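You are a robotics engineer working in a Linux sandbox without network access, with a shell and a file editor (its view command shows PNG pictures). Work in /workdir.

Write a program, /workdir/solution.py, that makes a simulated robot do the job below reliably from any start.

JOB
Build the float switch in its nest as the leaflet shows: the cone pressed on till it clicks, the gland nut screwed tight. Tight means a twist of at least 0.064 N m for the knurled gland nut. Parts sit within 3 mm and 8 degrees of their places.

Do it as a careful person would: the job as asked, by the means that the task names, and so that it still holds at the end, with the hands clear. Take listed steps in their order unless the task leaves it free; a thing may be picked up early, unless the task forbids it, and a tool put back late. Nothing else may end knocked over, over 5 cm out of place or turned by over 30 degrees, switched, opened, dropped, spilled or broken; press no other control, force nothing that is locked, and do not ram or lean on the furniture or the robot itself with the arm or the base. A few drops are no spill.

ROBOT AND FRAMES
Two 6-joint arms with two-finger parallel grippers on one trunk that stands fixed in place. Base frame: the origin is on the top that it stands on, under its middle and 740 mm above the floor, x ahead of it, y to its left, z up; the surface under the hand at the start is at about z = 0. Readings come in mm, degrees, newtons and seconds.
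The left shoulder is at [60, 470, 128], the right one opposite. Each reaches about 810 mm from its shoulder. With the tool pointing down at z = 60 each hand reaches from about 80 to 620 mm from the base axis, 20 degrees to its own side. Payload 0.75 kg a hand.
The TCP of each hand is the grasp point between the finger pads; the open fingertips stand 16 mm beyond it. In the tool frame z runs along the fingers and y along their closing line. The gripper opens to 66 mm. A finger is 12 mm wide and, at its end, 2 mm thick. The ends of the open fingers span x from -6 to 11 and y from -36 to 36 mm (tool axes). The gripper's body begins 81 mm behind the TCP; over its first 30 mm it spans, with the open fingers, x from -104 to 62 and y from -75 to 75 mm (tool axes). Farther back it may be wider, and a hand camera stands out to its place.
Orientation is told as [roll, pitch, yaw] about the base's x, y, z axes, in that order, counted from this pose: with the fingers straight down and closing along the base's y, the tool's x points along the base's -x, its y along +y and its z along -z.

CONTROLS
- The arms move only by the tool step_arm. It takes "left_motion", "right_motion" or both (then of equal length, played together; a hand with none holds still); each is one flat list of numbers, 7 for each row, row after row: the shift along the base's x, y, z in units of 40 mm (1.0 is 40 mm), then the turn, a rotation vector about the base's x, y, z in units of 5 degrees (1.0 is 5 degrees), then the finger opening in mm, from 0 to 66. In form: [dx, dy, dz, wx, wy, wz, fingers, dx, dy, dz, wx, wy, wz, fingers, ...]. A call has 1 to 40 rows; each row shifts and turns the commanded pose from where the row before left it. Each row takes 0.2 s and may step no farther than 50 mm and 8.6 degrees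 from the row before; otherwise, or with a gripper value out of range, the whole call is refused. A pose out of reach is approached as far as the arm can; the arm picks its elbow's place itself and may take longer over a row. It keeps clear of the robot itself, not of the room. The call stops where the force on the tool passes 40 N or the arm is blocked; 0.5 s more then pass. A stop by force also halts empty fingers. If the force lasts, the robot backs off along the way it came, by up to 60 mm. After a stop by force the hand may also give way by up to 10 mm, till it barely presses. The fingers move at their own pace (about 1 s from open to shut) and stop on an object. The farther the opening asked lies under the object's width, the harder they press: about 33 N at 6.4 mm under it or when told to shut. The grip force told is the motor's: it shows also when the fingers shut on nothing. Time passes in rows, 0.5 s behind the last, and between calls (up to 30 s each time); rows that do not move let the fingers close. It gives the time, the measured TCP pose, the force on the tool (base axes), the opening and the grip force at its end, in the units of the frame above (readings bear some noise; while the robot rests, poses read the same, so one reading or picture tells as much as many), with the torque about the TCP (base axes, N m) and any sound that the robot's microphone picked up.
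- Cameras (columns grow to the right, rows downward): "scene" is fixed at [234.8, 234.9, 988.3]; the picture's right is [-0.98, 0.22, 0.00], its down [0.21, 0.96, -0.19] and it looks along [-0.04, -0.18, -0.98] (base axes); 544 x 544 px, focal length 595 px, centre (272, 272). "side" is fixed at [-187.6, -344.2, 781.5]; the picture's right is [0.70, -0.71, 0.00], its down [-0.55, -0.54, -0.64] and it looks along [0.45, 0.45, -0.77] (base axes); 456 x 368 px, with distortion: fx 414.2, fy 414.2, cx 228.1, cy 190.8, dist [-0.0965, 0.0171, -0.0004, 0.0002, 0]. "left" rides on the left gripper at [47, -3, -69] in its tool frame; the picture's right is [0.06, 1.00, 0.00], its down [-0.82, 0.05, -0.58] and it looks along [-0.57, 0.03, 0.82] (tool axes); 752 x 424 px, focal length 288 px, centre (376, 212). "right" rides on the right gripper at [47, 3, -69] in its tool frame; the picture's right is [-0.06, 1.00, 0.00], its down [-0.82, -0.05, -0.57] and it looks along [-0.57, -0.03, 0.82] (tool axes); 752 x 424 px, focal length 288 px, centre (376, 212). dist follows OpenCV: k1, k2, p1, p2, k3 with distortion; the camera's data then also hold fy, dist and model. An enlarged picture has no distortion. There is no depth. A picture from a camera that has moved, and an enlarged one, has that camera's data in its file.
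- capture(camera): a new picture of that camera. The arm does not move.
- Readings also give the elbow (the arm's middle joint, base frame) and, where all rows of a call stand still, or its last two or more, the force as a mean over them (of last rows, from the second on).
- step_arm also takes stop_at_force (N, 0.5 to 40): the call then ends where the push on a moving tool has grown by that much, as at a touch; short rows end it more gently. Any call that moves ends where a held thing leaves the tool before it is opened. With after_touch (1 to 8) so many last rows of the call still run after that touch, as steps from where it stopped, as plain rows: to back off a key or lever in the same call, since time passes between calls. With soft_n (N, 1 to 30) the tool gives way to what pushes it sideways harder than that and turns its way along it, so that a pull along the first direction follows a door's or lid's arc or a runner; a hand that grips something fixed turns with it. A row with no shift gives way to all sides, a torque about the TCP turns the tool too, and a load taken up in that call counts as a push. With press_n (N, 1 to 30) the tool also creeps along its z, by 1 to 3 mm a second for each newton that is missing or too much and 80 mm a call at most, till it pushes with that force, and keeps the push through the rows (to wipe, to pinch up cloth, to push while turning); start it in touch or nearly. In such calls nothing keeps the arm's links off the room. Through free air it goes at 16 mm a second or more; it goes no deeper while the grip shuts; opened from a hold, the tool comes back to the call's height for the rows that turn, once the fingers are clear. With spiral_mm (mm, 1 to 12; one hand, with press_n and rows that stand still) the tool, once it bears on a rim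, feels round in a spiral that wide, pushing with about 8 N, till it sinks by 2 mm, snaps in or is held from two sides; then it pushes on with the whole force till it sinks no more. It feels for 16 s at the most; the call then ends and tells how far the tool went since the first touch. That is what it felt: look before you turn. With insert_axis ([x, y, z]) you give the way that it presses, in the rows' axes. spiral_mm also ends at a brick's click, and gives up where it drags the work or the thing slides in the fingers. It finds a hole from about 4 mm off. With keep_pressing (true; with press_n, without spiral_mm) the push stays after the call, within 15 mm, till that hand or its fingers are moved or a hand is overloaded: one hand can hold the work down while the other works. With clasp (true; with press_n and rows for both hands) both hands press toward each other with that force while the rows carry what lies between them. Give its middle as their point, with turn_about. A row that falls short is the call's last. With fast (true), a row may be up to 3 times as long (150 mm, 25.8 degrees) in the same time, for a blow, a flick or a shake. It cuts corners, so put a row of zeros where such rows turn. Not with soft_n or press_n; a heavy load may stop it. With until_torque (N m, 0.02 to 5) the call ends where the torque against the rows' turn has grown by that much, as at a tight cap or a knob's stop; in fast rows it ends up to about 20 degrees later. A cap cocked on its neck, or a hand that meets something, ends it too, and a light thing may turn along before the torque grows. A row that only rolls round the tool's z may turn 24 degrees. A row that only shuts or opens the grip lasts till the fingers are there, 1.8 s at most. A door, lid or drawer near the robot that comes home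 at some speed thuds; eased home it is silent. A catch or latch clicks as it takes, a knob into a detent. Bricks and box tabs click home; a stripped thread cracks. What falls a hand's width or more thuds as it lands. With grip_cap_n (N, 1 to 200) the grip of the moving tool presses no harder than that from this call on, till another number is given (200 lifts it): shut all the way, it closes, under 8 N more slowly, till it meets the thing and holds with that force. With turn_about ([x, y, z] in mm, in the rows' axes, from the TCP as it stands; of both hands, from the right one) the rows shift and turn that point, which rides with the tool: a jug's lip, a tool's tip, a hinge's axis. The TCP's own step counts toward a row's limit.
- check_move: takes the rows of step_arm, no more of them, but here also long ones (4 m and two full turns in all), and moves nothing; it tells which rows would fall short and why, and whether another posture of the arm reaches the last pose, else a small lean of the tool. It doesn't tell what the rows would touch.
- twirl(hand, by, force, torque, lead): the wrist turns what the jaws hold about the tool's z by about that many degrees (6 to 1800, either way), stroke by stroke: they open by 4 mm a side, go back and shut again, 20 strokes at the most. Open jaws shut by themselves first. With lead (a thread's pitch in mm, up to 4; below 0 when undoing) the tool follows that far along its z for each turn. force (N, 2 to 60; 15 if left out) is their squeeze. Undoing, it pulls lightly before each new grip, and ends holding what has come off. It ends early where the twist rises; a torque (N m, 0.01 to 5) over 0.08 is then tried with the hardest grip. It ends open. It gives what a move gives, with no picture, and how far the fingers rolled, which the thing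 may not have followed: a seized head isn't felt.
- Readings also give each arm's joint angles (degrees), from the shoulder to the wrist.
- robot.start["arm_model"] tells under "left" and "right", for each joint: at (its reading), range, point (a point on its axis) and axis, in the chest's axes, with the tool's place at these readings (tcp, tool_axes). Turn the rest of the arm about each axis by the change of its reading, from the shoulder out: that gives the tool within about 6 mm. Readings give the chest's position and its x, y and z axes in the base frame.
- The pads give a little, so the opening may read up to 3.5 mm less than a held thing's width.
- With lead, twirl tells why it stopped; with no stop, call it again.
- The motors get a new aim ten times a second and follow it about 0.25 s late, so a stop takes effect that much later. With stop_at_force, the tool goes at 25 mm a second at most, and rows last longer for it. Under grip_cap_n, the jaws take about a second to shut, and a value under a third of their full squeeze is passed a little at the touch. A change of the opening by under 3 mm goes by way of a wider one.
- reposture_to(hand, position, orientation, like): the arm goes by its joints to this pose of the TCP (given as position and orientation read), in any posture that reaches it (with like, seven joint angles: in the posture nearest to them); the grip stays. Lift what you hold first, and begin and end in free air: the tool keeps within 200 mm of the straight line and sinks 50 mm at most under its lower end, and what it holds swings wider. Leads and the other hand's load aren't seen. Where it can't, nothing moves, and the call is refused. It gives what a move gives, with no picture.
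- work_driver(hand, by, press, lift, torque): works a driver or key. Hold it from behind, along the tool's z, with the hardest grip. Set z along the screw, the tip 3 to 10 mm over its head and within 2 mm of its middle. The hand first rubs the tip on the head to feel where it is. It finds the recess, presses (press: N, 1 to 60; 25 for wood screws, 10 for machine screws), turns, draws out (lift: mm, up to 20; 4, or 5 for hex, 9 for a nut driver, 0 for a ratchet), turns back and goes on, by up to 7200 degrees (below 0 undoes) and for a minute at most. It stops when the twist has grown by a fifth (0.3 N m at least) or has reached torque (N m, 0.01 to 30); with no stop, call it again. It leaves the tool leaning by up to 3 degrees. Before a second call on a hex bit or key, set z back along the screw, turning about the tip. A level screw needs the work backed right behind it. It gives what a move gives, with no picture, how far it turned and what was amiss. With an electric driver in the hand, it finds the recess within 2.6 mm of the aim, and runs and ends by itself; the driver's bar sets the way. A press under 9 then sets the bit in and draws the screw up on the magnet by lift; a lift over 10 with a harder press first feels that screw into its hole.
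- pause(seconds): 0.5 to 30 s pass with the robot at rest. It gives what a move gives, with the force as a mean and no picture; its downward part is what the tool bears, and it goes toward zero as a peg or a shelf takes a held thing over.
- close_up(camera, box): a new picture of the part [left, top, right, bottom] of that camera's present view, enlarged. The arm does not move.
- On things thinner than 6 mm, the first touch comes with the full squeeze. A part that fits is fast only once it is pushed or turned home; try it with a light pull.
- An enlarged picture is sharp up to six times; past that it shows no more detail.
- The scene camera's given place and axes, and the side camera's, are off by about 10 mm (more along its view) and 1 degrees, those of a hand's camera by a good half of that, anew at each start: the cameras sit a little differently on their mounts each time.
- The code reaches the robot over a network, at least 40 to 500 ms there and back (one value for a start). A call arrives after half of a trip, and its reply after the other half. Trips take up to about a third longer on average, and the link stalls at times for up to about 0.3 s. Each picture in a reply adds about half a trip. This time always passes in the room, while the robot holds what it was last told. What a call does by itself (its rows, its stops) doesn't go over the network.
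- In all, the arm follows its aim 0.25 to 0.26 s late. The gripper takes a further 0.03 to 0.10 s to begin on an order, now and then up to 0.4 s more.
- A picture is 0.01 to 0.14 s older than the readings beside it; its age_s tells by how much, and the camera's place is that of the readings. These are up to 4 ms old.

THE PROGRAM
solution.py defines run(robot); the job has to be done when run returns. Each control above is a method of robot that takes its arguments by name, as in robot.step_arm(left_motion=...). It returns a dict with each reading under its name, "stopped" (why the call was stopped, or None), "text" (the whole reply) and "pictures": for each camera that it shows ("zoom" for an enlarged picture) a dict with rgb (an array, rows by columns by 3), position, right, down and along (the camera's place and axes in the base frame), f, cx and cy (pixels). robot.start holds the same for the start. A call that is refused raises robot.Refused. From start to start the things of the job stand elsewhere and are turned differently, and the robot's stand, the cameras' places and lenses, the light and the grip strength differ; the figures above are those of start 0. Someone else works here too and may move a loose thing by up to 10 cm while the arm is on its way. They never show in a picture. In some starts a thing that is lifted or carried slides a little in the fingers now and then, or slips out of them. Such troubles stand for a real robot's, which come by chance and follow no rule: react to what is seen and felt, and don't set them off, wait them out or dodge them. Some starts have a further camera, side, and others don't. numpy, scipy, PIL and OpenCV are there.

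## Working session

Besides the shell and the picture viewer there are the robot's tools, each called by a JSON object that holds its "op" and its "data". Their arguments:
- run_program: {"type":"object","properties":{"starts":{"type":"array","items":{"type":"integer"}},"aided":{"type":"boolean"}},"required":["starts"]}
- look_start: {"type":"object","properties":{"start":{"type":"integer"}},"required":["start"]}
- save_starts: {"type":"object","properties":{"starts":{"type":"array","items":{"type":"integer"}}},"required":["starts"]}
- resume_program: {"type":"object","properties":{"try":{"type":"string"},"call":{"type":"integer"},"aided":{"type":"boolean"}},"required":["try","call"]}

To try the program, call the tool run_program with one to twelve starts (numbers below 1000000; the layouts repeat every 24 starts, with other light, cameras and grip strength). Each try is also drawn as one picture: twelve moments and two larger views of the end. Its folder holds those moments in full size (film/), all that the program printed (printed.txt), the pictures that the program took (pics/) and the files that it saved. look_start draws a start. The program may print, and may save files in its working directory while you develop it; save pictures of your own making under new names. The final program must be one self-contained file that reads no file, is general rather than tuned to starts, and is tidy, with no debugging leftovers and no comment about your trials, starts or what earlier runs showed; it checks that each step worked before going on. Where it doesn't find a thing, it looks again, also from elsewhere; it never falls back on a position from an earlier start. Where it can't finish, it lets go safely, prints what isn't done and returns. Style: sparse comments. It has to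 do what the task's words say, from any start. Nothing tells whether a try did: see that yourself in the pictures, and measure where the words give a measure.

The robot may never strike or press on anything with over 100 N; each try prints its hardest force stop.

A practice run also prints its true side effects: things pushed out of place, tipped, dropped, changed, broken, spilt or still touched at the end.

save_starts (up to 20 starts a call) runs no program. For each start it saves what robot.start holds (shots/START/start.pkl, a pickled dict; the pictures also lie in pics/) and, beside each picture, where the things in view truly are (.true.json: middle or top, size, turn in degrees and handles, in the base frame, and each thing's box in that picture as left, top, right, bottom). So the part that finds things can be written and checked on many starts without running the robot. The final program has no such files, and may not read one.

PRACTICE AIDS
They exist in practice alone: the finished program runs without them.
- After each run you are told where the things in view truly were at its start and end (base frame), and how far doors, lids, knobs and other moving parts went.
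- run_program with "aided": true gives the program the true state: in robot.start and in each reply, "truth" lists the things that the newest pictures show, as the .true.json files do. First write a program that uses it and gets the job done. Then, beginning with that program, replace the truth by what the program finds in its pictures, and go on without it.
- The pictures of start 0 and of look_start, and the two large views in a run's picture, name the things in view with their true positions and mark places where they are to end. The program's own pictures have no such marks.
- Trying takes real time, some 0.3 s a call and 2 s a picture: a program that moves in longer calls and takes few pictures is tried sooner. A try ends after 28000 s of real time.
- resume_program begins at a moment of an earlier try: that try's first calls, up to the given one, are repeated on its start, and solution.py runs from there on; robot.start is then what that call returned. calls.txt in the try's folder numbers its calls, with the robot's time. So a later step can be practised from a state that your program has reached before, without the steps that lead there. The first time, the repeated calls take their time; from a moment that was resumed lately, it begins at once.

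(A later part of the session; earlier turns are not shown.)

```bash
cd /workdir; f() { awk "/DROP $2/{g=1} g" runs/067_start$1/log.txt | grep -v -e '^choose' -e '  T ' -e '^landmark' | sed -n "$3p" | cut -c1-170; }; echo 454; f 454 cone 14,42; echo; echo 448; f 448 nut 6,48
```

```text
454
travel(left, [ 78.81 -32.54 172.  ]) -> None miss [ 1.15 -1.51 -1.58 -0.36 -0.3  -0.09] stance [ -87.97  501.44  173.58 -161.94   -0.44] #200(+2) t347
   [63] cup sup 0.00 n 0 loc 0.00 at [ 87.02 -55.09   8.  ] tilt [0. 0.] yaw 63
   [63] nest sup 0.75 n 155 loc 0.00 at [ 87.43 -54.6   -1.16] tilt [-0.09 -0.03] yaw 46
   [64] cone sup 0.25 n 158 loc 0.00 at [ 93.56 -56.23  28.68] tilt [-20.25  -5.1 ] yaw 81
travel(left, [ 64.46 -63.3  172.  ]) -> None miss [-0.78  0.51  6.04 -0.59 -0.82  0.03] stance [-89.43 533.94 165.96 -70.61  -0.57] #202(+1) t355
   [65] cup sup 0.00 n 0 loc 0.00 at [ 87.02 -55.09   8.  ] tilt [0. 0.] yaw 63
   [65] nest sup 0.73 n 150 loc 0.00 at [ 87.1  -55.1   -1.71] tilt [-0.08 -0.1 ] yaw 46
   [66] cone sup 0.34 n 146 loc 0.00 at [ 91.73 -54.84  27.2 ] tilt [-13.89   3.29] yaw 79
inspect(left, cone) -> False  #203(+7) t355
travel(left, [309.9 470.1 280. ]) -> None miss [ 2.62 -2.48 -3.42 -0.01  1.82  0.22] stance [  0.57 247.39 283.42  -0.79  -1.82] #204(+1) t364
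travel(right, [ 93.15 -55.07 132.65]) -> None miss [ 0.2   1.55  5.03  0.34  0.35 -0.29] stance [ 85.43 414.6  127.63 -95.14  -0.4 ] #205(+1) t369
   [67] nest sup 0.80 n 252 loc 0.95 at [ 87.51 -54.96  -0.61] tilt [-0.07 -0.3 ] yaw 46
settle([ 93.54 -55.03 111.1 ], 2.00) -> None miss [ 0.25 -0.49  0.61] [0.32 0.06 0.34] #208(+2) t371
   [68] nest sup 0.79 n 231 loc 0.95 at [ 87.31 -55.    -0.64] tilt [-0.07 -0.23] yaw 46
settle([ 93.41 -55.03 108.07], 1.20) -> None miss [ 0.31  1.1  -0.34] [0.63 0.01 0.23] #210(+1) t372
settle([ 93.41 -55.03  95.07], 0.90) -> None miss [-0.66 -0.45  0.62] [ 0.21  0.03 -0.12] #213(+2) t376
set_fingers(0) -> None gap 0.0 sq 23.8 F [0.3 0.7 6.6] z 95.6 #214(+1) t377
grasp(right, cone, [ 91.93 -54.77  28.07], 25) FAILED the fingers don't close on the cone #214 t377
pick(cone) FAILED the fingers don't close on the cone #214 t377
add(cone) FAILED the fingers don't close on the cone #214 t377
!! Mishap: the fingers don't close on the cone. Trying again.
set_fingers(8.00) -> None gap 8.0 sq 0.0 F [-0.1  2.4  8.3] z 94.5 #215(+1) t378
back_off() -> None  #216(+2) t381
== (cone) #216 t381
travel(right, [ 90.31 -55.11 132.65]) -> None miss [-0.19  0.52 -0.49  0.77 -0.39  0.22] stance [ 85.78 415.4  133.14 104.01  -0.52] #217(+1) t389
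   [69] nest sup 0.79 n 278 loc 0.88 at [ 86.74 -55.1   -0.95] tilt [-0.26  0.23] yaw 45
settle([ 89.93 -55.06 110.78], 2.00) -> None miss [ 0.19 -1.36  1.23] [ 0.1   0.14 -0.2 ] #219(+1) t391
   [70] nest sup 0.81 n 220 loc 0.92 at [ 86.56 -55.03  -0.94] tilt [-0.02 -0.03] yaw 45
settle([ 89.79 -55.05 107.78], 1.20) -> None miss [ 0.1  -0.54  0.68] [ 0.2   0.14 -0.23] #221(+1) t392

448
!! The gland nut has slipped out of the fingers.
set_fingers(8.00) -> None gap 8.0 sq 0.0 F [-0.7  8.3 -0.8] z 153.6 #247(+1) t405
back_off() -> None  #247(+1) t405
== (nut) #247 t405
travel(left, [114.31  38.52 184.  ]) -> None miss [ 0.74  1.13 -1.39  0.22  0.18  0.01] stance [-82.92 435.73 185.39 132.91   0.05] #248(+1) t406
   [77] cone sup 0.86 n 102 loc 0.00 at [99.69 20.29 50.9 ] tilt [ 0.01 -0.01] yaw -74
   [78] nut sup 0.07 n 117 loc 0.00 at [ 94.59  24.41 102.82] tilt [-15.26   8.25] yaw -65
travel(left, [ 90.68  42.69 184.  ]) -> None miss [-1.49  0.75 -0.44  0.09 -0.21 -0.36] stance [ -85.69  429.08  184.44 -163.95    0.01] #251(+2) t419
   [79] cone sup 0.87 n 114 loc 0.00 at [99.18 19.91 51.08] tilt [0.07 0.06] yaw -74
   [80] nut sup 0.25 n 64 loc 0.00 at [93.21 26.76 86.51] tilt [-36.78  42.14] yaw 75
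travel(left, [ 80.5    4.71 184.  ]) -> None miss [-0.14  1.07  0.78  0.29 -0.14  0.55] stance [-87.45 466.62 183.22 -53.1   -0.29] #253(+1) t425
   [81] cone sup 0.65 n 102 loc 0.00 at [99.61 19.56 51.38] tilt [0.06 0.08] yaw -74
   [82] nut sup 0.11 n 132 loc 0.00 at [ 80.48  21.67 111.52] tilt [-30.37 -31.24] yaw -51
inspect(left, nut) -> False  #254(+7) t425
travel(left, [309.9 469.8 280. ]) -> None miss [ 0.04 -1.11 -3.39 -0.41  0.3  -0.15] stance [  0.26 249.96 283.39  -0.1   -0.3 ] #255(+1) t433
   [83] nut sup 0.45 n 98 loc 0.84 at [34.21 82.44  0.09] tilt [-0.22 -0.18] yaw -1
survey((nut)) -> None {'nest': [99.0, 20.0, 0.0], 'rest': [145.0, -221.0, 0.0], 'nut': [34.0, 82.0, 0.0], 'cup': [99.0, 20.0, 8.0], 'guide': [99.0, 20.0, 12.0], 'ball': [
travel(left, [34.13 82.4  78.  ]) -> None miss [ 0.06 -7.03  4.06 -0.76 -0.09 -0.44] stance [-93.88 381.25  73.94  14.32   0.77] #258(+1) t439
   [84] nut sup 0.29 n 102 loc 0.80 at [41.5  76.79 -0.34] tilt [-0.05  0.03] yaw -1
settle([41.5  76.8  44.67], 2.00) -> None miss [0.07 0.68 0.59] [0.07 0.25 0.45] #261(+2) t442
   [85] nut sup 0.22 n 185 loc 0.71 at [36.79 76.39 -0.26] tilt [-0.09 -0.12] yaw -1
settle([36.79 76.4  41.77], 1.20) -> None miss [-0.41 -0.39 -0.7 ] [-0.22  0.18  0.94] #263(+1) t443
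settle([36.79 76.4  22.77], 0.90) -> None miss [-0.27 -0.49  0.28] [-0.29  0.11 -0.19] #265(+1) t446
set_fingers(0) -> None gap 24.0 sq 28.4 F [0.3 2.2 3.3] z 22.5 #266(+1) t447
grasp(left, nut, [36.79 76.4  -0.23], 25) -> None  #267(+2) t449
pick(nut) -> True gap 23.9 offsets [-1.87 -0.39  0.14  3.44 -1.97  3.47] #267(+13) t449
== (left) #267 t449
travel(left, [ 99.39  19.79 152.69]) -> None miss [ 0.63  1.43  2.57 -0.31  0.08  0.01] stance [-85.08 453.11 150.13  46.79   0.26] #268(+1) t454
   [86] nut sup 0.55 n 155 loc 0.00 at [ 6.72  0.03 13.04] tilt [-0.05  0.38] yaw 102
   [86] cone sup 0.72 n 147 loc 0.00 at [99.86 19.85 50.66] tilt [-0.09  0.01] yaw -74
settle([104.96  15.62 143.61], 1.50, [ 6.72  0.03 13.04], 4) -> None miss [ 0.26  0.33 -0.67] [-0.19 -0.04  0.17] #270(+1) t455
settle([104.96  15.62 126.41], 1.00, [ 6.72  0.03 13.04], 2) -> None miss [ 0.39 -0.4   0.1 ] [ 0.26 -0.01 -0.22] #278(+8) t463
   [87] nut sup 0.43 n 152 loc 0.00 at [ 5.95 -0.31  9.03] tilt [-0.06  0.38] yaw 102
   [87] cone sup 0.74 n 155 loc 0.00 at [99.49 19.67 50.9 ] tilt [-0.01 -0.04] yaw -74
settle([104.3   16.15 122.6 ], 0.50, [ 5.95 -0.31  9.03], 2) -> None miss [ 0.32 -0.55  0.6 ] [-0.47 -0.01 -0.1 ] #288(+9) t472
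   [88] nut sup 0.40 n 152 loc 0.00 at [ 5.77 -0.11 -0.79] tilt [-1.21  1.27] yaw 101
   [88] cone sup 0.76 n 162 loc 0.00 at [99.74 19.78 51.16] tilt [ 0.03 -0.02] yaw -74
settle([104.37  16.25 113.12], 0.50, [ 5.77 -0.11 -0.79], 2) -> None miss [-0.02  0.64 -2.62] [ 0.64 -0.07  0.14] #298(+9) t481
   [89] nut sup 0.40 n 143 loc 0.00 at [ 5.63  0.25 -0.77] tilt [-2.07  1.35] yaw 101
   [89] cone sup 0.78 n 169 loc 0.00 at [99.67 19.69 50.76] tilt [-0.1  -0.04] yaw -74
   >> 303 ['stops so far: 1, the hardest at 40 N', 'stopped in row 2 (left hand): the force on the tool passed its limit at 40 N (the readings are from after the stop); t
settle([103.84  15.94 112.87], 0.45, [ 5.63  0.25 -0.77], 2.50) FAILED the left hand has met something #303 t485
line_up(left, [ 99.77  19.86 100.56]) FAILED the left hand has met something #303 t485
```

```bash
cd /workdir; ls dev; wc -l dev/[a-h]_*.py
```

```text
a_geom.py
b_models.py
build.py
c_fit.py
d_room.py
e1.py
e2.py
e3.py
e4.py
e5.py
e6.py
e_arm.py
ed.py
f_calibrate.py
fits23.pkl
g_bench.py
h_job.py
kin.py
lg.sh
lib.py
log_nest23.pkl
log_parts23.pkl
n1.py
n10.py
n11.py
n12.py
n13.py
n14.py
n15.py
n2.py
n3.py
n4.py
n5.py
n6.py
n7.py
n8.py
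n9.py
n_base.py
n_lib.py
nl.py
nt.sh
obs23.pkl
play.pkl
play.py
ps.py
rel.py
slides.py
sups.py
t1.py
t10.py
t11.py
t12.py
t13.py
t14.py
t15.py
t16.py
t17.py
t18.py
t19.py
t2.py
t20.py
t21.py
t22.py
t23.py
t24.py
t25.py
t26.py
t27.py
t3.py
t4.py
t5.py
t6.py
t7.py
t8.py
t9.py
t_fing.py
t_fing2.py
u.py
vs.py
x_base.py
z_debug.py
  225 dev/a_geom.py
   83 dev/b_models.py
  270 dev/c_fit.py
  166 dev/d_room.py
  172 dev/e_arm.py
   83 dev/f_calibrate.py
  315 dev/g_bench.py
  643 dev/h_job.py
 1957 total
```

```bash
cd /workdir; cat dev/h_job.py
```

```text
# ---------------------------------------------------------------- the job

YAWS = np.arange(36) * 10 * DEG
LEANS = np.array([0, 12, -12, 24, -24, 34, -34]) * DEG
SLANTS = ((0, -50), (180, 38), *product((0, 180), (0, 24, -24)))  # yaw and lean of the grips on a fallen part
RIM = 58  # the height of the cup's rim, inside which the fingers can't open
PITCH = 1.5
FREE_TURN, FULL_TURN = 2135 * DEG, 2165 * DEG  # the fingers' turn till the nut bears, and till it is hard down
CREEP = 17 * DEG  # the float may turn along in its nest by this much meanwhile
SNUG, TIGHT = 0.075, 0.11  # N m


def clearly(name):
    """The share of a part's edges that a picture bears out when the fit is right."""
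    return 0.63 if name in ("carrier", "cone") else 0.48


def grip_pose(name, place, yaw, lean):
    tips = max(PARTS[name].tips, RIM + 2.5 - place.p[2] if name == "carrier" and place.p[2] > 50 else 0)
    tips += 4 * abs(math.sin(lean))
    return pointing_down(place.p + UP * tips, yaw, lean) @ Pose((0 if name == "nut" else -1.5, 0, -16))


class Job:
    def __init__(self, robot):
        self.bench = Bench(robot)
        self.practised, self.tried, self.done = set(), [], []
        self.arm = self.bench.arms["left"]
        self.carried, self.clicked, self.turned = None, False, 0.0
        self.steps = [("finding the parts", self.begin), ("clearing the nest", self.clear_nest),
                      *((f"fitting the {PARTS[name].title}", partial(self.add, name)) for name in ORDER),
                      ("tightening the gland nut", self.tighten)]

    # -- getting to know the bench

    def begin(self):
        bench = self.bench
        bench.sight_mast()
        bench.sight_leaflet()
        bench.survey(["nest", *ORDER])
        if bench.missing("nest"):
            raise Failed("the nest isn't to be seen")
        for arm in sorted(bench.arms.values(), key=lambda a: norm(a.linkage.shoulder - bench.place("nest").p)):
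            self.practise(arm, "nest")

    def take(self, arm):
        """Gives the bench to one arm."""
        self.bench.park(self.bench.other(arm))
        self.arm = arm

    def practise(self, arm, name):
        """Looks at a thing from three sides, which shows the errors of this arm's joints and camera."""
        bench, taken, seen, mounted = self.bench, [], 0, False
        for far in (140, 105, 105, 170, 130, 200):
            poses = [pointing_down(bench.place(name).p + UP * 10, yaw, lean) @ Pose((0.3 * far - 28, 0, -far))
                     for yaw in YAWS for lean in LEANS]
            stances = np.array([arm.linkage.stance(pose) for pose in poses])
            clear = bench.room(arm, alone=True).clearance(stances)
            novelty = np.min([abs(wrap(stances[:, 3] - s[3])) + 2 * abs(stances[:, 4] - s[4]) for s in taken] or [0], 0)
            merit = np.minimum(clear, 35 if seen else 60) + 12 * np.minimum(novelty, 2) - 20 * abs(stances[:, 4])
            merit[clear < (15 if seen else 25)] = -np.inf
            k = np.argmax(merit)
            if np.isinf(merit[k]):
                continue
            self.take(arm)
            bench.travel(arm, poses[k], comfort=50 if seen else 70)
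            taken.append(stances[k])
            mounted |= bench.sight_fingers(arm)
            seen += bool(bench.sight(arm.side, name, 3))
            if mounted and seen >= 3:
                self.practised.add(arm.side)
                bench.sight_leaflet()
                return
        if name != "nest":
            bench.forget(name)
            raise Failed(f"the {arm.side} hand's camera doesn't make out the {name}")

    # -- choosing a grip

    def clearances(self, arm, name, poses, rises, without):
        """The least clearance of each pose on its way straight up."""
        room = self.bench.room(arm, PARTS[name].opening, (None, None), without, alone=True)
        stances = np.array([arm.linkage.stance(pose) for pose in poses])
        return np.min([room.clearance(stances + [0, 0, rise, 0, 0]) for rise in rises], 0)

    def pick_clearances(self, arm, name, place, lean):
        poses = [grip_pose(name, place, yaw, lean) for yaw in YAWS]
        if name not in self.bench.built:
            return self.clearances(arm, name, poses, (0, 12, 25, 50), [name])
        off_centre = place.p - self.bench.place("nest").p
        beside = np.array([36 - 5 * abs(off_centre[:2] @ pose.R[:2, 1]) for pose in poses])
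        return np.minimum(self.clearances(arm, name, poses, (0, 12, 25, 50), ["nest", *self.bench.built]), beside)

    def seat(self, name):
        return self.bench.place("nest") @ upright(UP * PARTS[name].seat, CREEP)

    def hover(self, name):
        """How far over its seat a part clears what is built."""
        return max([20] + [PARTS[n].seat + PARTS[n].height for n in self.done]) + 20 - PARTS[name].seat

    def fit_clearances(self, arm, name, poses):
        rise = self.hover(name)
        return self.clearances(arm, name, poses, (0, rise / 2, rise), ["nest", *self.bench.built])

    def sweep(self, arm):
        """The widest run of rolls, first and last, in which a hand can turn the nut."""
        rolls = np.arange(155, -156, -10) * DEG
        bearing = arm.linkage.stance(self.seat("nut"))[0]
        poses = [grip_pose("nut", self.seat("nut"), bearing + roll, 0) for roll in rolls]
        runs, count = ndimage.label(self.fit_clearances(arm, "nut", poses) > 12)
        rolls = max([rolls[:1]] + [rolls[runs == k + 1] for k in range(count)], key=len)
        return rolls[0], rolls[-1]

    def choose(self, name, place, to_fit=True):
        """The grip (arm, yaw, lean) that leaves most room at the part and at the nest, and that room."""
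        options = []
        for arm in self.bench.arms.values():
            stretch = max(arm.linkage.stance(self.seat(name))[1] - 460, 0) / 15 * to_fit
            for lean in LEANS[:1 if to_fit and name in ("cone", "nut") else None]:
                room = pick = self.pick_clearances(arm, name, place, lean)
                if to_fit and pick.max() > -50:
                    there = self.fit_clearances(arm, name, [grip_pose(name, self.seat(name), y, lean) for y in YAWS])
                    steps = round((self.seat(name).yaw - place.yaw) / (10 * DEG))
                    turned = np.maximum(np.roll(there, -steps), np.roll(there, 18 - steps))
                    room = np.minimum(pick, turned if name == "carrier" else there.max())
                merit = np.minimum(room, 30) + 0.05 * pick - 30 * abs(lean) + 2 * (arm is self.arm) - stretch
                merit = merit - 60 * abs(np.cos(YAWS) * place.R[1, 2] - np.sin(YAWS) * place.R[0, 2])
                for tried in self.tried:
                    if tried[0] is arm:
                        merit = merit - 12 * np.exp(-(wrap(YAWS - tried[1]) / 0.6) ** 2)
                k = np.argmax(merit)
                options.append((merit[k], room[k], (arm, YAWS[k], lean)))
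        _, room, grip = max(options, key=lambda option: option[0])
        return grip, room

    def choose_slanted(self, name, place):
        """The grip (arm, pose on the part) for a fallen part, and its merit, which is over 30 if it's a slanted one."""
        part, fall, options = PARTS[name], FALLS[name], []
        slants = SLANTS if fall.release < fall.tilt else SLANTS[2:]
        for arm in self.bench.arms.values():
            room = self.bench.room(arm, part.opening, (None, None), [name], alone=True)
            for (yaw, lean), k in product(slants, range(fall.ways)):
                slanted = abs(lean) > 30
                grip = pointing_down(UP * part.tips, (yaw + 360 * k / fall.ways) * DEG, lean * DEG)
                grip = grip @ Pose((-2.5, 0, -10 if slanted else -13))
                stance = arm.linkage.stance(place @ grip)
                clear = room.clearance(stance + np.outer((0, 20, 50), (0, 0, 1, 0, 0))).min()
                merit = min(clear, 30) + 6 - 2 * abs(stance[3]) + (35 * (clear > 4) if slanted else -abs(lean) / 8)
                options.append(((arm, grip), merit if clear > -2 else -np.inf))
        return max(options, key=lambda option: option[1])

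    # -- picking up and setting down

    def pick(self, name, to_fit=True):
        """Picks a part up. Tells whether the grip will also do at the nest."""
        bench, part = self.bench, PARTS[name]
        while True:
            if bench.missing(name):
                bench.survey([name])
            if bench.missing(name):
                raise Failed(f"the {part.title} isn't to be seen")
            for fall in FALLS:
                if fall in bench.loose and kind(fall) == name:
                    self.stand_up(fall)
                    raise Failed(f"the {part.title} had fallen over")
            planned = bench.place(name)
            (arm, yaw, lean), room = self.choose(name, planned, to_fit)
            if to_fit and room < 6:
                return self.pick(name, False)
            if room < 0:
                bench.forget(name)
                raise Failed(f"no hand gets at the {part.title}")
            if arm.side in self.practised:
                break
            self.practise(arm, name)
        self.take(arm)
        self.tried.append((arm, yaw))
        arm.opening = part.opening
        over = part.height - part.tips
        bench.travel(arm, grip_pose(name, planned, yaw, lean).shifted(UP * max(over + 28, 62 - part.tips)))
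        place = self.look_at(arm, name, 20)
        if norm((place.p - planned.p)[:2]) > 20:
            raise Failed(f"the {part.title} has been moved")
        arm.settle(grip_pose(name, place, yaw, lean).shifted(UP * (over + 7)), 2.0, slop=3)
        place = self.look_at(arm, name, 4)
        goal = grip_pose(name, place, yaw, lean)
        arm.settle(goal.shifted(UP * (over + 4)), 1.2, slop=6)
        arm.straight(goal.shifted(UP), 6)
        arm.settle(goal, 0.9)
        self.grasp(arm, name, place if name in bench.built else upright(place.p, place.yaw), 25)
        return to_fit

    def grasp(self, arm, name, place, rise):
        part = PARTS[name]
        arm.set_fingers(0)
        if not part.width - 5 < arm.gap < part.width + 2:
            raise Failed(f"the fingers don't close on the {part.title}")
        hold = arm.pose.inv() @ place
        arm.held, arm.hold = name, hold.shifted([0, -hold(UP * part.tips)[1], 0])
        for known in (self.bench.loose, self.bench.built):
            known.pop(name, None)
        arm.straight(arm.pose.shifted(UP * rise), 8)
        self.check_hold(arm)

    def look_at(self, arm, name, margin):
        place = self.bench.sight(arm.side, name, margin)
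        if not place:
            self.bench.forget(name)
            raise Failed(f"the {name} isn't where it was")
        return place

    def stand_up(self, name):
        """Grips a fallen part at a slant, so that a turn of the hand rights it, or moves it to where that works."""
        bench, part, place = self.bench, PARTS[name], self.bench.place(name)
        (arm, grip), merit = self.choose_slanted(name, place)
        if np.isinf(merit):
            bench.forget(name)
            raise Failed(f"no hand gets at the {name}")
        if arm.side not in self.practised:
            self.practise(arm, name)
        self.take(arm)
        arm.opening, over = part.opening, part.height - part.tips
        bench.travel(arm, (place @ grip).shifted(UP * (over + 30)))
        for margin, rises in ((15, [over + 12]), (4, [over + 6, 0])):
            seen = self.look_at(arm, name, margin)
            if norm((seen.p - place.p)[:2]) > 20 or abs(wrap(seen.yaw - place.yaw)) > 0.5:
                raise Failed(f"the {name} lies otherwise than it seemed")
            place = upright(seen.p, seen.yaw)
            for rise in rises:
                arm.settle((place @ grip).shifted(UP * rise), 1.2, slop=3 if rise else 2)
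        self.grasp(arm, name, place, 45)
        self.set_down(arm)

    def check_hold(self, arm):
        if arm.gap < 7:
            name, arm.held = arm.held, None
            raise Failed(f"the {PARTS[name].title} has slipped out of the fingers")

    def feel_hold(self, arm, view=None):
        """Measures how the part lies in the fingers."""
        name, part = arm.held, PARTS[arm.held]
        self.check_hold(arm)
        if name == "ball":
            return
        view = view or self.bench.view(arm.side, (arm.pose @ arm.hold)(cube(UP * part.height / 2, part.radius + 15)))
        tool, seen = arm.pose, view.camera
        hiders = [(solids, tool.inv() @ pose) for solids, pose in self.bench.hiders(arm.side, name, tool.p)]
        view.camera = tool.inv() @ seen
        wide = [5, 1, 5, 0.015, 0.04 if name == "nut" else 0.12, 0.06 if arm.gap > part.width - 5 else 0.3]
        found = refit(view, SHAPES[name], arm.hold, [1.5, 0.7, 1.5, 0.008, 0.012, 0.02], wide, hiders,
                      0 if name == "nut" else clearly(name) - 0.08)
        view.camera = seen
        if found.support > 0.3:
            arm.hold = found.pose

    def let_go(self, arm):
        part = PARTS[arm.held]
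        arm.set_fingers(part.width + 4.5)
        if arm.gap < arm.opening - 1:  # they press on something from inside, and would take it along
            arm.set_fingers(min(arm.gap - 0.8, arm.opening - 3.1))
        arm.held = None
        arm.straight(arm.pose.shifted(UP * (part.height - part.tips + 20)), 6)

    def righting(self, arm):
        """How the held part is turned as it is set down, so that it ends upright. Nothing, if this grip won't do."""
        (x, y, z), fall = arm.hold.inv().R[:, 2], FALLS.get(arm.held)
        if not fall or fall.release == fall.tilt:
            return Pose()
        if z > -math.cos(31 * DEG):
            heading = math.atan2(y, x)
            alike = upright((0, 0, 0), wrap(heading, 2 * math.pi / fall.ways) - heading)
            return tilted(arm.held, fall.release) @ tilted(arm.held, fall.tilt).inv() @ alike

    def set_down(self, arm):
        """Puts the held part on the mat, where it can be picked up for the nest or be stood up."""
        bench, name, options = self.bench, arm.held, []
        self.feel_hold(arm)
        righting = self.righting(arm)
        lying, right = not righting, righting or Pose()
        for spot in bench.free_spots(PARTS[name].radius + 15):
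            poses = [upright(spot, yaw) @ right @ arm.hold.inv() for yaw in YAWS]
            clear = np.minimum(self.clearances(arm, name, poses, (0, 25, 50), []), 40)
            if lying:
                for k in np.flatnonzero(clear > 5):
                    clear[k] = min(clear[k], self.choose_slanted(name, upright(spot, YAWS[k]))[1] - 35)
            if clear.max() > 5:
                rolls = np.array([arm.linkage.stance(pose)[3] for pose in poses])
                place = upright(spot, YAWS[np.argmax(clear - abs(rolls - arm.stance[3]))])
                room = clear.max() if lying else min(clear.max(), self.choose(kind(name), place)[1])
                options.append((room, place @ right))
                if room > 25 - len(options) / 3:
< truncated lines 292-337 >
... seat's pose."""
        name, seat = arm.held, self.seat(arm.held)
        yaws = seat.yaw + np.array([0, math.pi]) if name == "carrier" else YAWS
        poses = [upright(seat.p, yaw) @ arm.hold.inv() for yaw in yaws]
        rolls = np.array([arm.linkage.stance(pose)[3] for pose in poses])
        clear = self.fit_clearances(arm, name, poses)
        if clear.max() < 2:
            raise Failed(f"this grip on the {PARTS[name].title} won't do at the nest")
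        merit = np.minimum(clear, 45) - 2 * abs(rolls - arm.stance[3]) - 100 * (clear < 2)
        target = upright(seat.p, yaws[np.argmax(merit)])
        self.bench.travel(arm, target.shifted(UP * self.hover(name)) @ arm.hold.inv())
        return self.take_aim(arm, target)

    def line_up(self, arm, target):
        """Holds the part just over the mouth of its seat, upright and centred."""
        name, part = arm.held, PARTS[arm.held]
        above = UP * (part.mouth - part.seat + 3.5)
        if self.hover(name) > above[2] + 15:
            arm.settle(target.shifted(UP * self.hover(name)) @ arm.hold.inv(), 1.5, arm.hold.p, 4)
        for tolerance in (1.0, 0.5, 0.5):
            arm.settle(target.shifted(above) @ arm.hold.inv(), tolerance, arm.hold.p, 2)
            before = target.p - arm.hold.p
            target = self.take_aim(arm, target)
            if norm(target.p - arm.hold.p - before) < 1.5:
                break
        arm.settle(target.shifted(above) @ arm.hold.inv(), 0.8 if name == "ball" else 0.45, arm.hold.p, 2.5)
        return target

    def insert(self, arm, target):
        """Lowers the part into its seat. Ball, gasket and carrier go the last of the way by their weight."""
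        name, part = arm.held, PARTS[arm.held]
        tips = arm.hold.inv()((2.5, 0, 16))[2]
        depth = {"ball": 0, "gasket": 4, "carrier": min(max(part.mouth + tips - RIM - 2, 3.5), 5.5), "nut": 1}
        depth = depth.get(name, part.mouth - part.seat)
        mouth = target.shifted(UP * (part.mouth - part.seat))

        def short():
            return (arm.pose @ arm.hold).p[2] - mouth.p[2] + depth

        arm.lower(mouth.p - UP * {"ball": 0, "gasket": 3}.get(name, 1.5), arm.hold.p)
        if name == "carrier":
            arm.lower(mouth.p - UP * depth, arm.hold.p)
            if short() > 2:
                arm.bear(3)
        elif name == "gasket":
            if short() < 2.8:
                arm.lower(mouth.p - UP * 11.5, arm.hold.p)
        elif name != "ball":
            arm.straight(mouth.shifted(-UP * (depth + 1)) @ arm.hold.inv(), 2.5)
            for force in {"cone": (12, 22), "nut": (4,)}.get(name, (3, 8)):
                if arm.heard and force > 12 if name == "cone" else short() < 1.0:
                    break
                arm.bear(force)
        if arm.strain.any():
            arm.bear(0)
        self.clicked |= name == "cone" and arm.heard
        self.feel_hold(arm)
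        level = tilt_of((arm.pose @ arm.hold).R) < (10 if name == "gasket" else 5) * DEG
        return self.clicked if name == "cone" else short() < 2.8 and level

    def fit_in(self, arm):
        name, part = arm.held, PARTS[arm.held]
        self.carried, arm.heard = name, False
        target = self.bring(arm)
        for _ in range(3):
            target = self.line_up(arm, target)
            if self.insert(arm, target):
                break
            arm.straight(target.shifted(UP * (part.mouth - part.seat + 6)) @ arm.hold.inv(), 4)
            target = self.take_aim(arm, target)
            if tilt_of((arm.pose @ arm.hold).R) > 15 * DEG:
                raise Failed(f"the {part.title} has swivelled in the fingers")
        else:
            raise Failed(f"the {part.title} doesn't go home")
        left_at = arm.pose @ arm.hold
        self.let_go(arm)
        if name == "gasket" and left_at.p[2] > target.p[2] + 7:
            self.press_gasket(arm, left_at)
        if not self.inspect(arm, name):
            raise Failed(f"the {part.title} doesn't sit in its place")

    def hangs(self, name):
        """Tells whether this is the gasket, caught askew round the cup's neck."""
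        built = self.bench.built
        return name == "gasket" and name in built and norm(built[name].p[:2]) < 2 and built[name].p[2] < 56

    def press_gasket(self, arm, place):
        """Pushes the gasket down the neck with the fingertips, one of them on its high side."""
        bench, seat = self.bench, self.seat("gasket")
        poses = [grip_pose("gasket", seat, yaw, 0) for yaw in YAWS]
        lean = unit(place.R[:2, 2] + 1e-6)
        merit = [10 * abs(p.R[:2, 1] @ lean) - abs(arm.linkage.stance(p)[3] - arm.stance[3]) / 2 for p in poses]
        yaw = YAWS[np.argmax(np.minimum(self.fit_clearances(arm, "gasket", poses), 15) + merit)]
        arm.opening = 51.8
        bench.travel(arm, grip_pose("gasket", seat.shifted(UP * 50), yaw, 0))
        for tolerance in (1.0, 0.5):
            seat = self.landmark(arm, bench.view(arm.side, cube(seat.p - UP * 10, 45)), "gasket", seat)
            if not seat:
                raise Failed("the seat of the gasket doesn't show")
            arm.settle(grip_pose("gasket", seat.shifted(UP * 26), yaw, 0), tolerance, slop=2)
        arm.lower(grip_pose("gasket", seat.shifted(UP * 14.5), yaw, 0).p, (0, 0, 0))
        arm.set_fingers(55.5)  # from here on they pass beside the neck
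        arm.lower(grip_pose("gasket", seat.shifted(UP * 8), yaw, 0).p, (0, 0, 0))
        bench.built.pop("gasket", None)
        arm.straight(arm.pose.shifted(UP * 35), 6)

    def overlook(self, arm, name):
        """Takes the hand's camera over a part's seat, and then over it from other sides. Gives the pictures."""
        part, taken = PARTS[name], []
        top = self.bench.place("nest").p + UP * max(part.seat + part.height, part.mouth)
        poses = [pointing_down(top, yaw) @ Pose((-24, 0, -62)) for yaw in YAWS]
        stances = np.array([arm.linkage.stance(pose) for pose in poses])
        rolls = stances[:, 3]
        for _ in range(3):
            clear = self.bench.room(arm).clearance(stances)
            wish = np.min([abs(rolls - roll) for roll in taken], 0) if taken else -abs(rolls - arm.stance[3])
            k = np.argmax(np.where(clear > 20, np.minimum(wish, 1.5), clear - 100))
            taken.append(rolls[k])
            self.bench.travel(arm, poses[k])
            yield self.bench.view(arm.side, cube(top / [1, 1, 2], np.array([50, 50, top[2] / 2])))

    def sight_in_seat(self, arm, view, name, due):
        """Fits a part that should stand at due on the nest. Gives its pose relative to that."""
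        bench, part = self.bench, PARTS[name]
        bench.built[name] = due
        place, seat = bench.place(name), self.landmark(arm, view, name, self.seat(name))
        del bench.built[name]
        if not seat:
            return Fit(Pose())
        place = place.shifted(seat.p - self.seat(name).p)
        if name == "ball":
            ring = np.array([(math.cos(a), math.sin(a), 0) for a in YAWS])
            inner, rim = (np.median(view.sample(view.project(place.p + points)[None])[..., 1])
                          for points in (ring * 3 + UP * 19, ring * 12 + UP * (part.mouth - part.seat)))
            return Fit(Pose(), float(inner > 0.3 * rim))
        found = refit(view, SHAPES[name], place, [1, 1, 1.2, 0.01, 0.01, 0.05], [3, 3, 6, 0.09, 0.09, 0.1],
                      bench.hiders(arm.side, name, place.p), clearly(name))
        return Fit(place.inv() @ found.pose, found.support)

    def inspect(self, arm, name):
        """Tells whether a part sits in its place. One that lies askew there is noted as such."""
        part = PARTS[name]
        due, middle = upright(UP * (part.seat + (self.nut_rise() if name == "nut" else 0)), CREEP), UP * part.height / 2
        off, tilt = {"cone": (4.5, 8), "nut": (4.5, 15)}.get(name, (2.8, 6))  # these two hardly show them from above
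        best, home = Fit(None, 0.38), False
        for view in self.overlook(arm, name):
            found = self.sight_in_seat(arm, view, name, due)
            if found.support > best.support - (0 if home else 0.05):
                best = found
                home = norm(best.pose(middle) - middle) < off and tilt_of(best.pose.R) < tilt * DEG
                home &= name != "cone" or self.clicked
            if home and best.support > clearly(name):
                break
        if home:
            self.bench.built[name] = due @ upright((0, 0, 0), wrap(best.pose.yaw, math.pi))
        elif best.pose and not (name == "cone" and self.clicked):
            self.bench.built[name] = due @ best.pose
        return home

    # -- the nut

    def nut_rise(self):
        return PITCH * max(FREE_TURN - self.turned, 0) / (2 * math.pi)

    def grip_nut(self, arm, seat, aside=0.0):
        """Grips the nut with the hand rolled back as far as there is room."""
        first = self.sweep(arm)[0]
        if first - arm.stance[3] > 5 * DEG:
            arm.roll(arm.stance[3] - first)
        goal = grip_pose("nut", seat.shifted(UP * self.nut_rise()), arm.linkage.stance(seat)[0] + first, 0)
        arm.settle(goal @ Pose((0, aside, 0)), 1.0)
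        arm.set_fingers(0)
        if abs(arm.gap - PARTS["nut"].width + 1) > 3:
            raise Failed("the gland nut isn't in the fingers")

    def turn_nut(self, arm, angle, pace, torque, push=0.28):
        """Tells whether the torque stopped the turn. The push, a share of the squeeze, holds the float in its nest."""
        before = arm.stance[3]
        arm.bear(push * arm.squeeze)
        free = arm.roll(max(min(angle, before - self.sweep(arm)[1]), 3 * DEG), pace, until_torque=torque)
        self.turned += before - arm.stance[3]
        return not free

    def free_nut(self, arm):
        before = arm.stance[3]
        arm.bear(0)
        self.turned += before - arm.stance[3]
        arm.set_fingers(PARTS["nut"].opening)

    def wind(self, arm, seat, goal, margin, torque, push=0.28):
        stalls = 0
        while self.turned < goal - margin and stalls < 2:
            self.grip_nut(arm, seat)
            stalls = stalls + 1 if self.turn_nut(arm, goal - self.turned, 21 * DEG, torque, push) else 0
            self.free_nut(arm)

    def pull_tight(self, arm, seat):
        """Turns in small steps till the twist has shown twice. Gripped off centre, the float leans and holds best."""
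        stalls = signs = 0
        for _ in range(8):
            self.grip_nut(arm, seat, 5.5)
            lowest = arm.pose.p[2] - 3.5
            for _ in range(8):
                stalled = self.turn_nut(arm, 6.5 * DEG, 3.3 * DEG, TIGHT)
                stalls, signs = stalls + stalled, signs + (stalled or arm.twist > TIGHT + 0.025)
                tight = stalls > 1 or signs > 1 and self.turned > FULL_TURN + 8 * DEG
                if tight or arm.pose.p[2] < lowest:
                    break
            self.free_nut(arm)
            if tight:
                return
        raise Failed("the gland nut doesn't get tight")

    def tighten(self):
        bench = self.bench
        arm = max(bench.arms.values(), key=lambda a: np.subtract(*self.sweep(a)) * (1.6 if a is self.arm else 1))
        self.take(arm)
        arm.opening = PARTS["nut"].opening
        yaw = arm.linkage.stance(self.seat("nut"))[0] + self.sweep(arm)[0]
        above = grip_pose("nut", self.seat("nut").shifted(UP * (self.nut_rise() + 30)), yaw, 0)
        bench.travel(arm, above)
        seat = self.landmark(arm, bench.view(arm.side, cube(above.p * [1, 1, 0.4], 55)), "nut", self.seat("nut"))
        if not seat:
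            raise Failed("the cone doesn't show")
        arm.settle(grip_pose("nut", seat.shifted(UP * (self.nut_rise() + 18)), yaw, 0), 1.2, slop=4)
        self.wind(arm, seat, FREE_TURN, 8 * DEG, SNUG)
        self.pull_tight(arm, seat)
        # The whole float is turned on in its nest till the carrier in it lies square.
        square = FULL_TURN + bench.built["carrier"].yaw
        square += math.pi * math.ceil((self.turned - square - 7 * DEG) / math.pi)
        self.wind(arm, seat, square, 4 * DEG, 2 * TIGHT, 0)
        arm.straight(arm.pose.shifted(UP * 35), 6)
        if self.nut_rise() > 0.7 or not self.inspect(arm, "nut"):
            raise Failed("the gland nut binds before it is down on the cone")

    # -- the steps

    def back_off(self):
        """After a mishap: lifts the hand clear, and sets down what it holds."""
        arm = self.arm
        if arm.held and arm.gap < 7:
            print(f"The {PARTS[arm.held].title} has slipped out of the fingers.")
            arm.held = None
        if not arm.held:
            arm.set_fingers(max(arm.opening, min(arm.gap + 8, 66)))
        if arm.pose.p[2] < 150:
            arm.straight(arm.pose.shifted(UP * min(160 - arm.pose.p[2], 50)), 6)
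        if arm.held:
            self.set_down(arm)

    def attempt(self, step):
        """Does a step, and after a mishap does it again."""
        self.tried = []
        for again in range(7):
            try:
                if again:
                    self.back_off()
                return step()
            except Failed as mishap:
                print(f"Mishap: {mishap}. Trying again.")
        self.back_off()
        step()

    def clear_nest(self):
        if "ball" in self.bench.built:
            self.pick("ball", False)
            self.set_down(self.arm)

    def add(self, name):
        if self.hangs(name):
            self.press_gasket(self.arm, self.bench.place(name))
        if not (self.carried == name and self.bench.missing(name) and self.inspect(self.arm, name)):
            if self.hangs(name):
                raise Failed("the gasket hangs askew on the neck")
            if name == "cone" and self.clicked:
                raise Failed("the cone has clicked, but doesn't show in its place")
            self.carried = None
            if not self.pick(name):
                self.set_down(self.arm)
                self.pick(name)
            self.fit_in(self.arm)
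        self.done.append(name)

    def put_away(self):
        """Lowers what the hand still holds till something bears it, and lets go."""
        arm = self.arm
        if arm.held:
            arm.straight(arm.pose.shifted(-UP * (arm.pose @ arm.hold).p[2]), 4, stop_at_force=12)
            self.let_go(arm)

    def run(self):
        while self.steps:
            try:
                self.attempt(self.steps[0][1])
            except (Failed, self.bench.robot.Refused) as mishap:
                print(f"Giving up: {mishap}. Not done: {', '.join(title for title, _ in self.steps)}.")
                break
            self.steps.pop(0)
        for withdraw in [self.back_off, self.put_away] * bool(self.steps) + [partial(self.bench.park, self.arm)]:
            try:
                withdraw()
            except (Failed, self.bench.robot.Refused) as mishap:
                print(f"While withdrawing: {mishap}.")


def run(robot):
    Job(robot).run()
```

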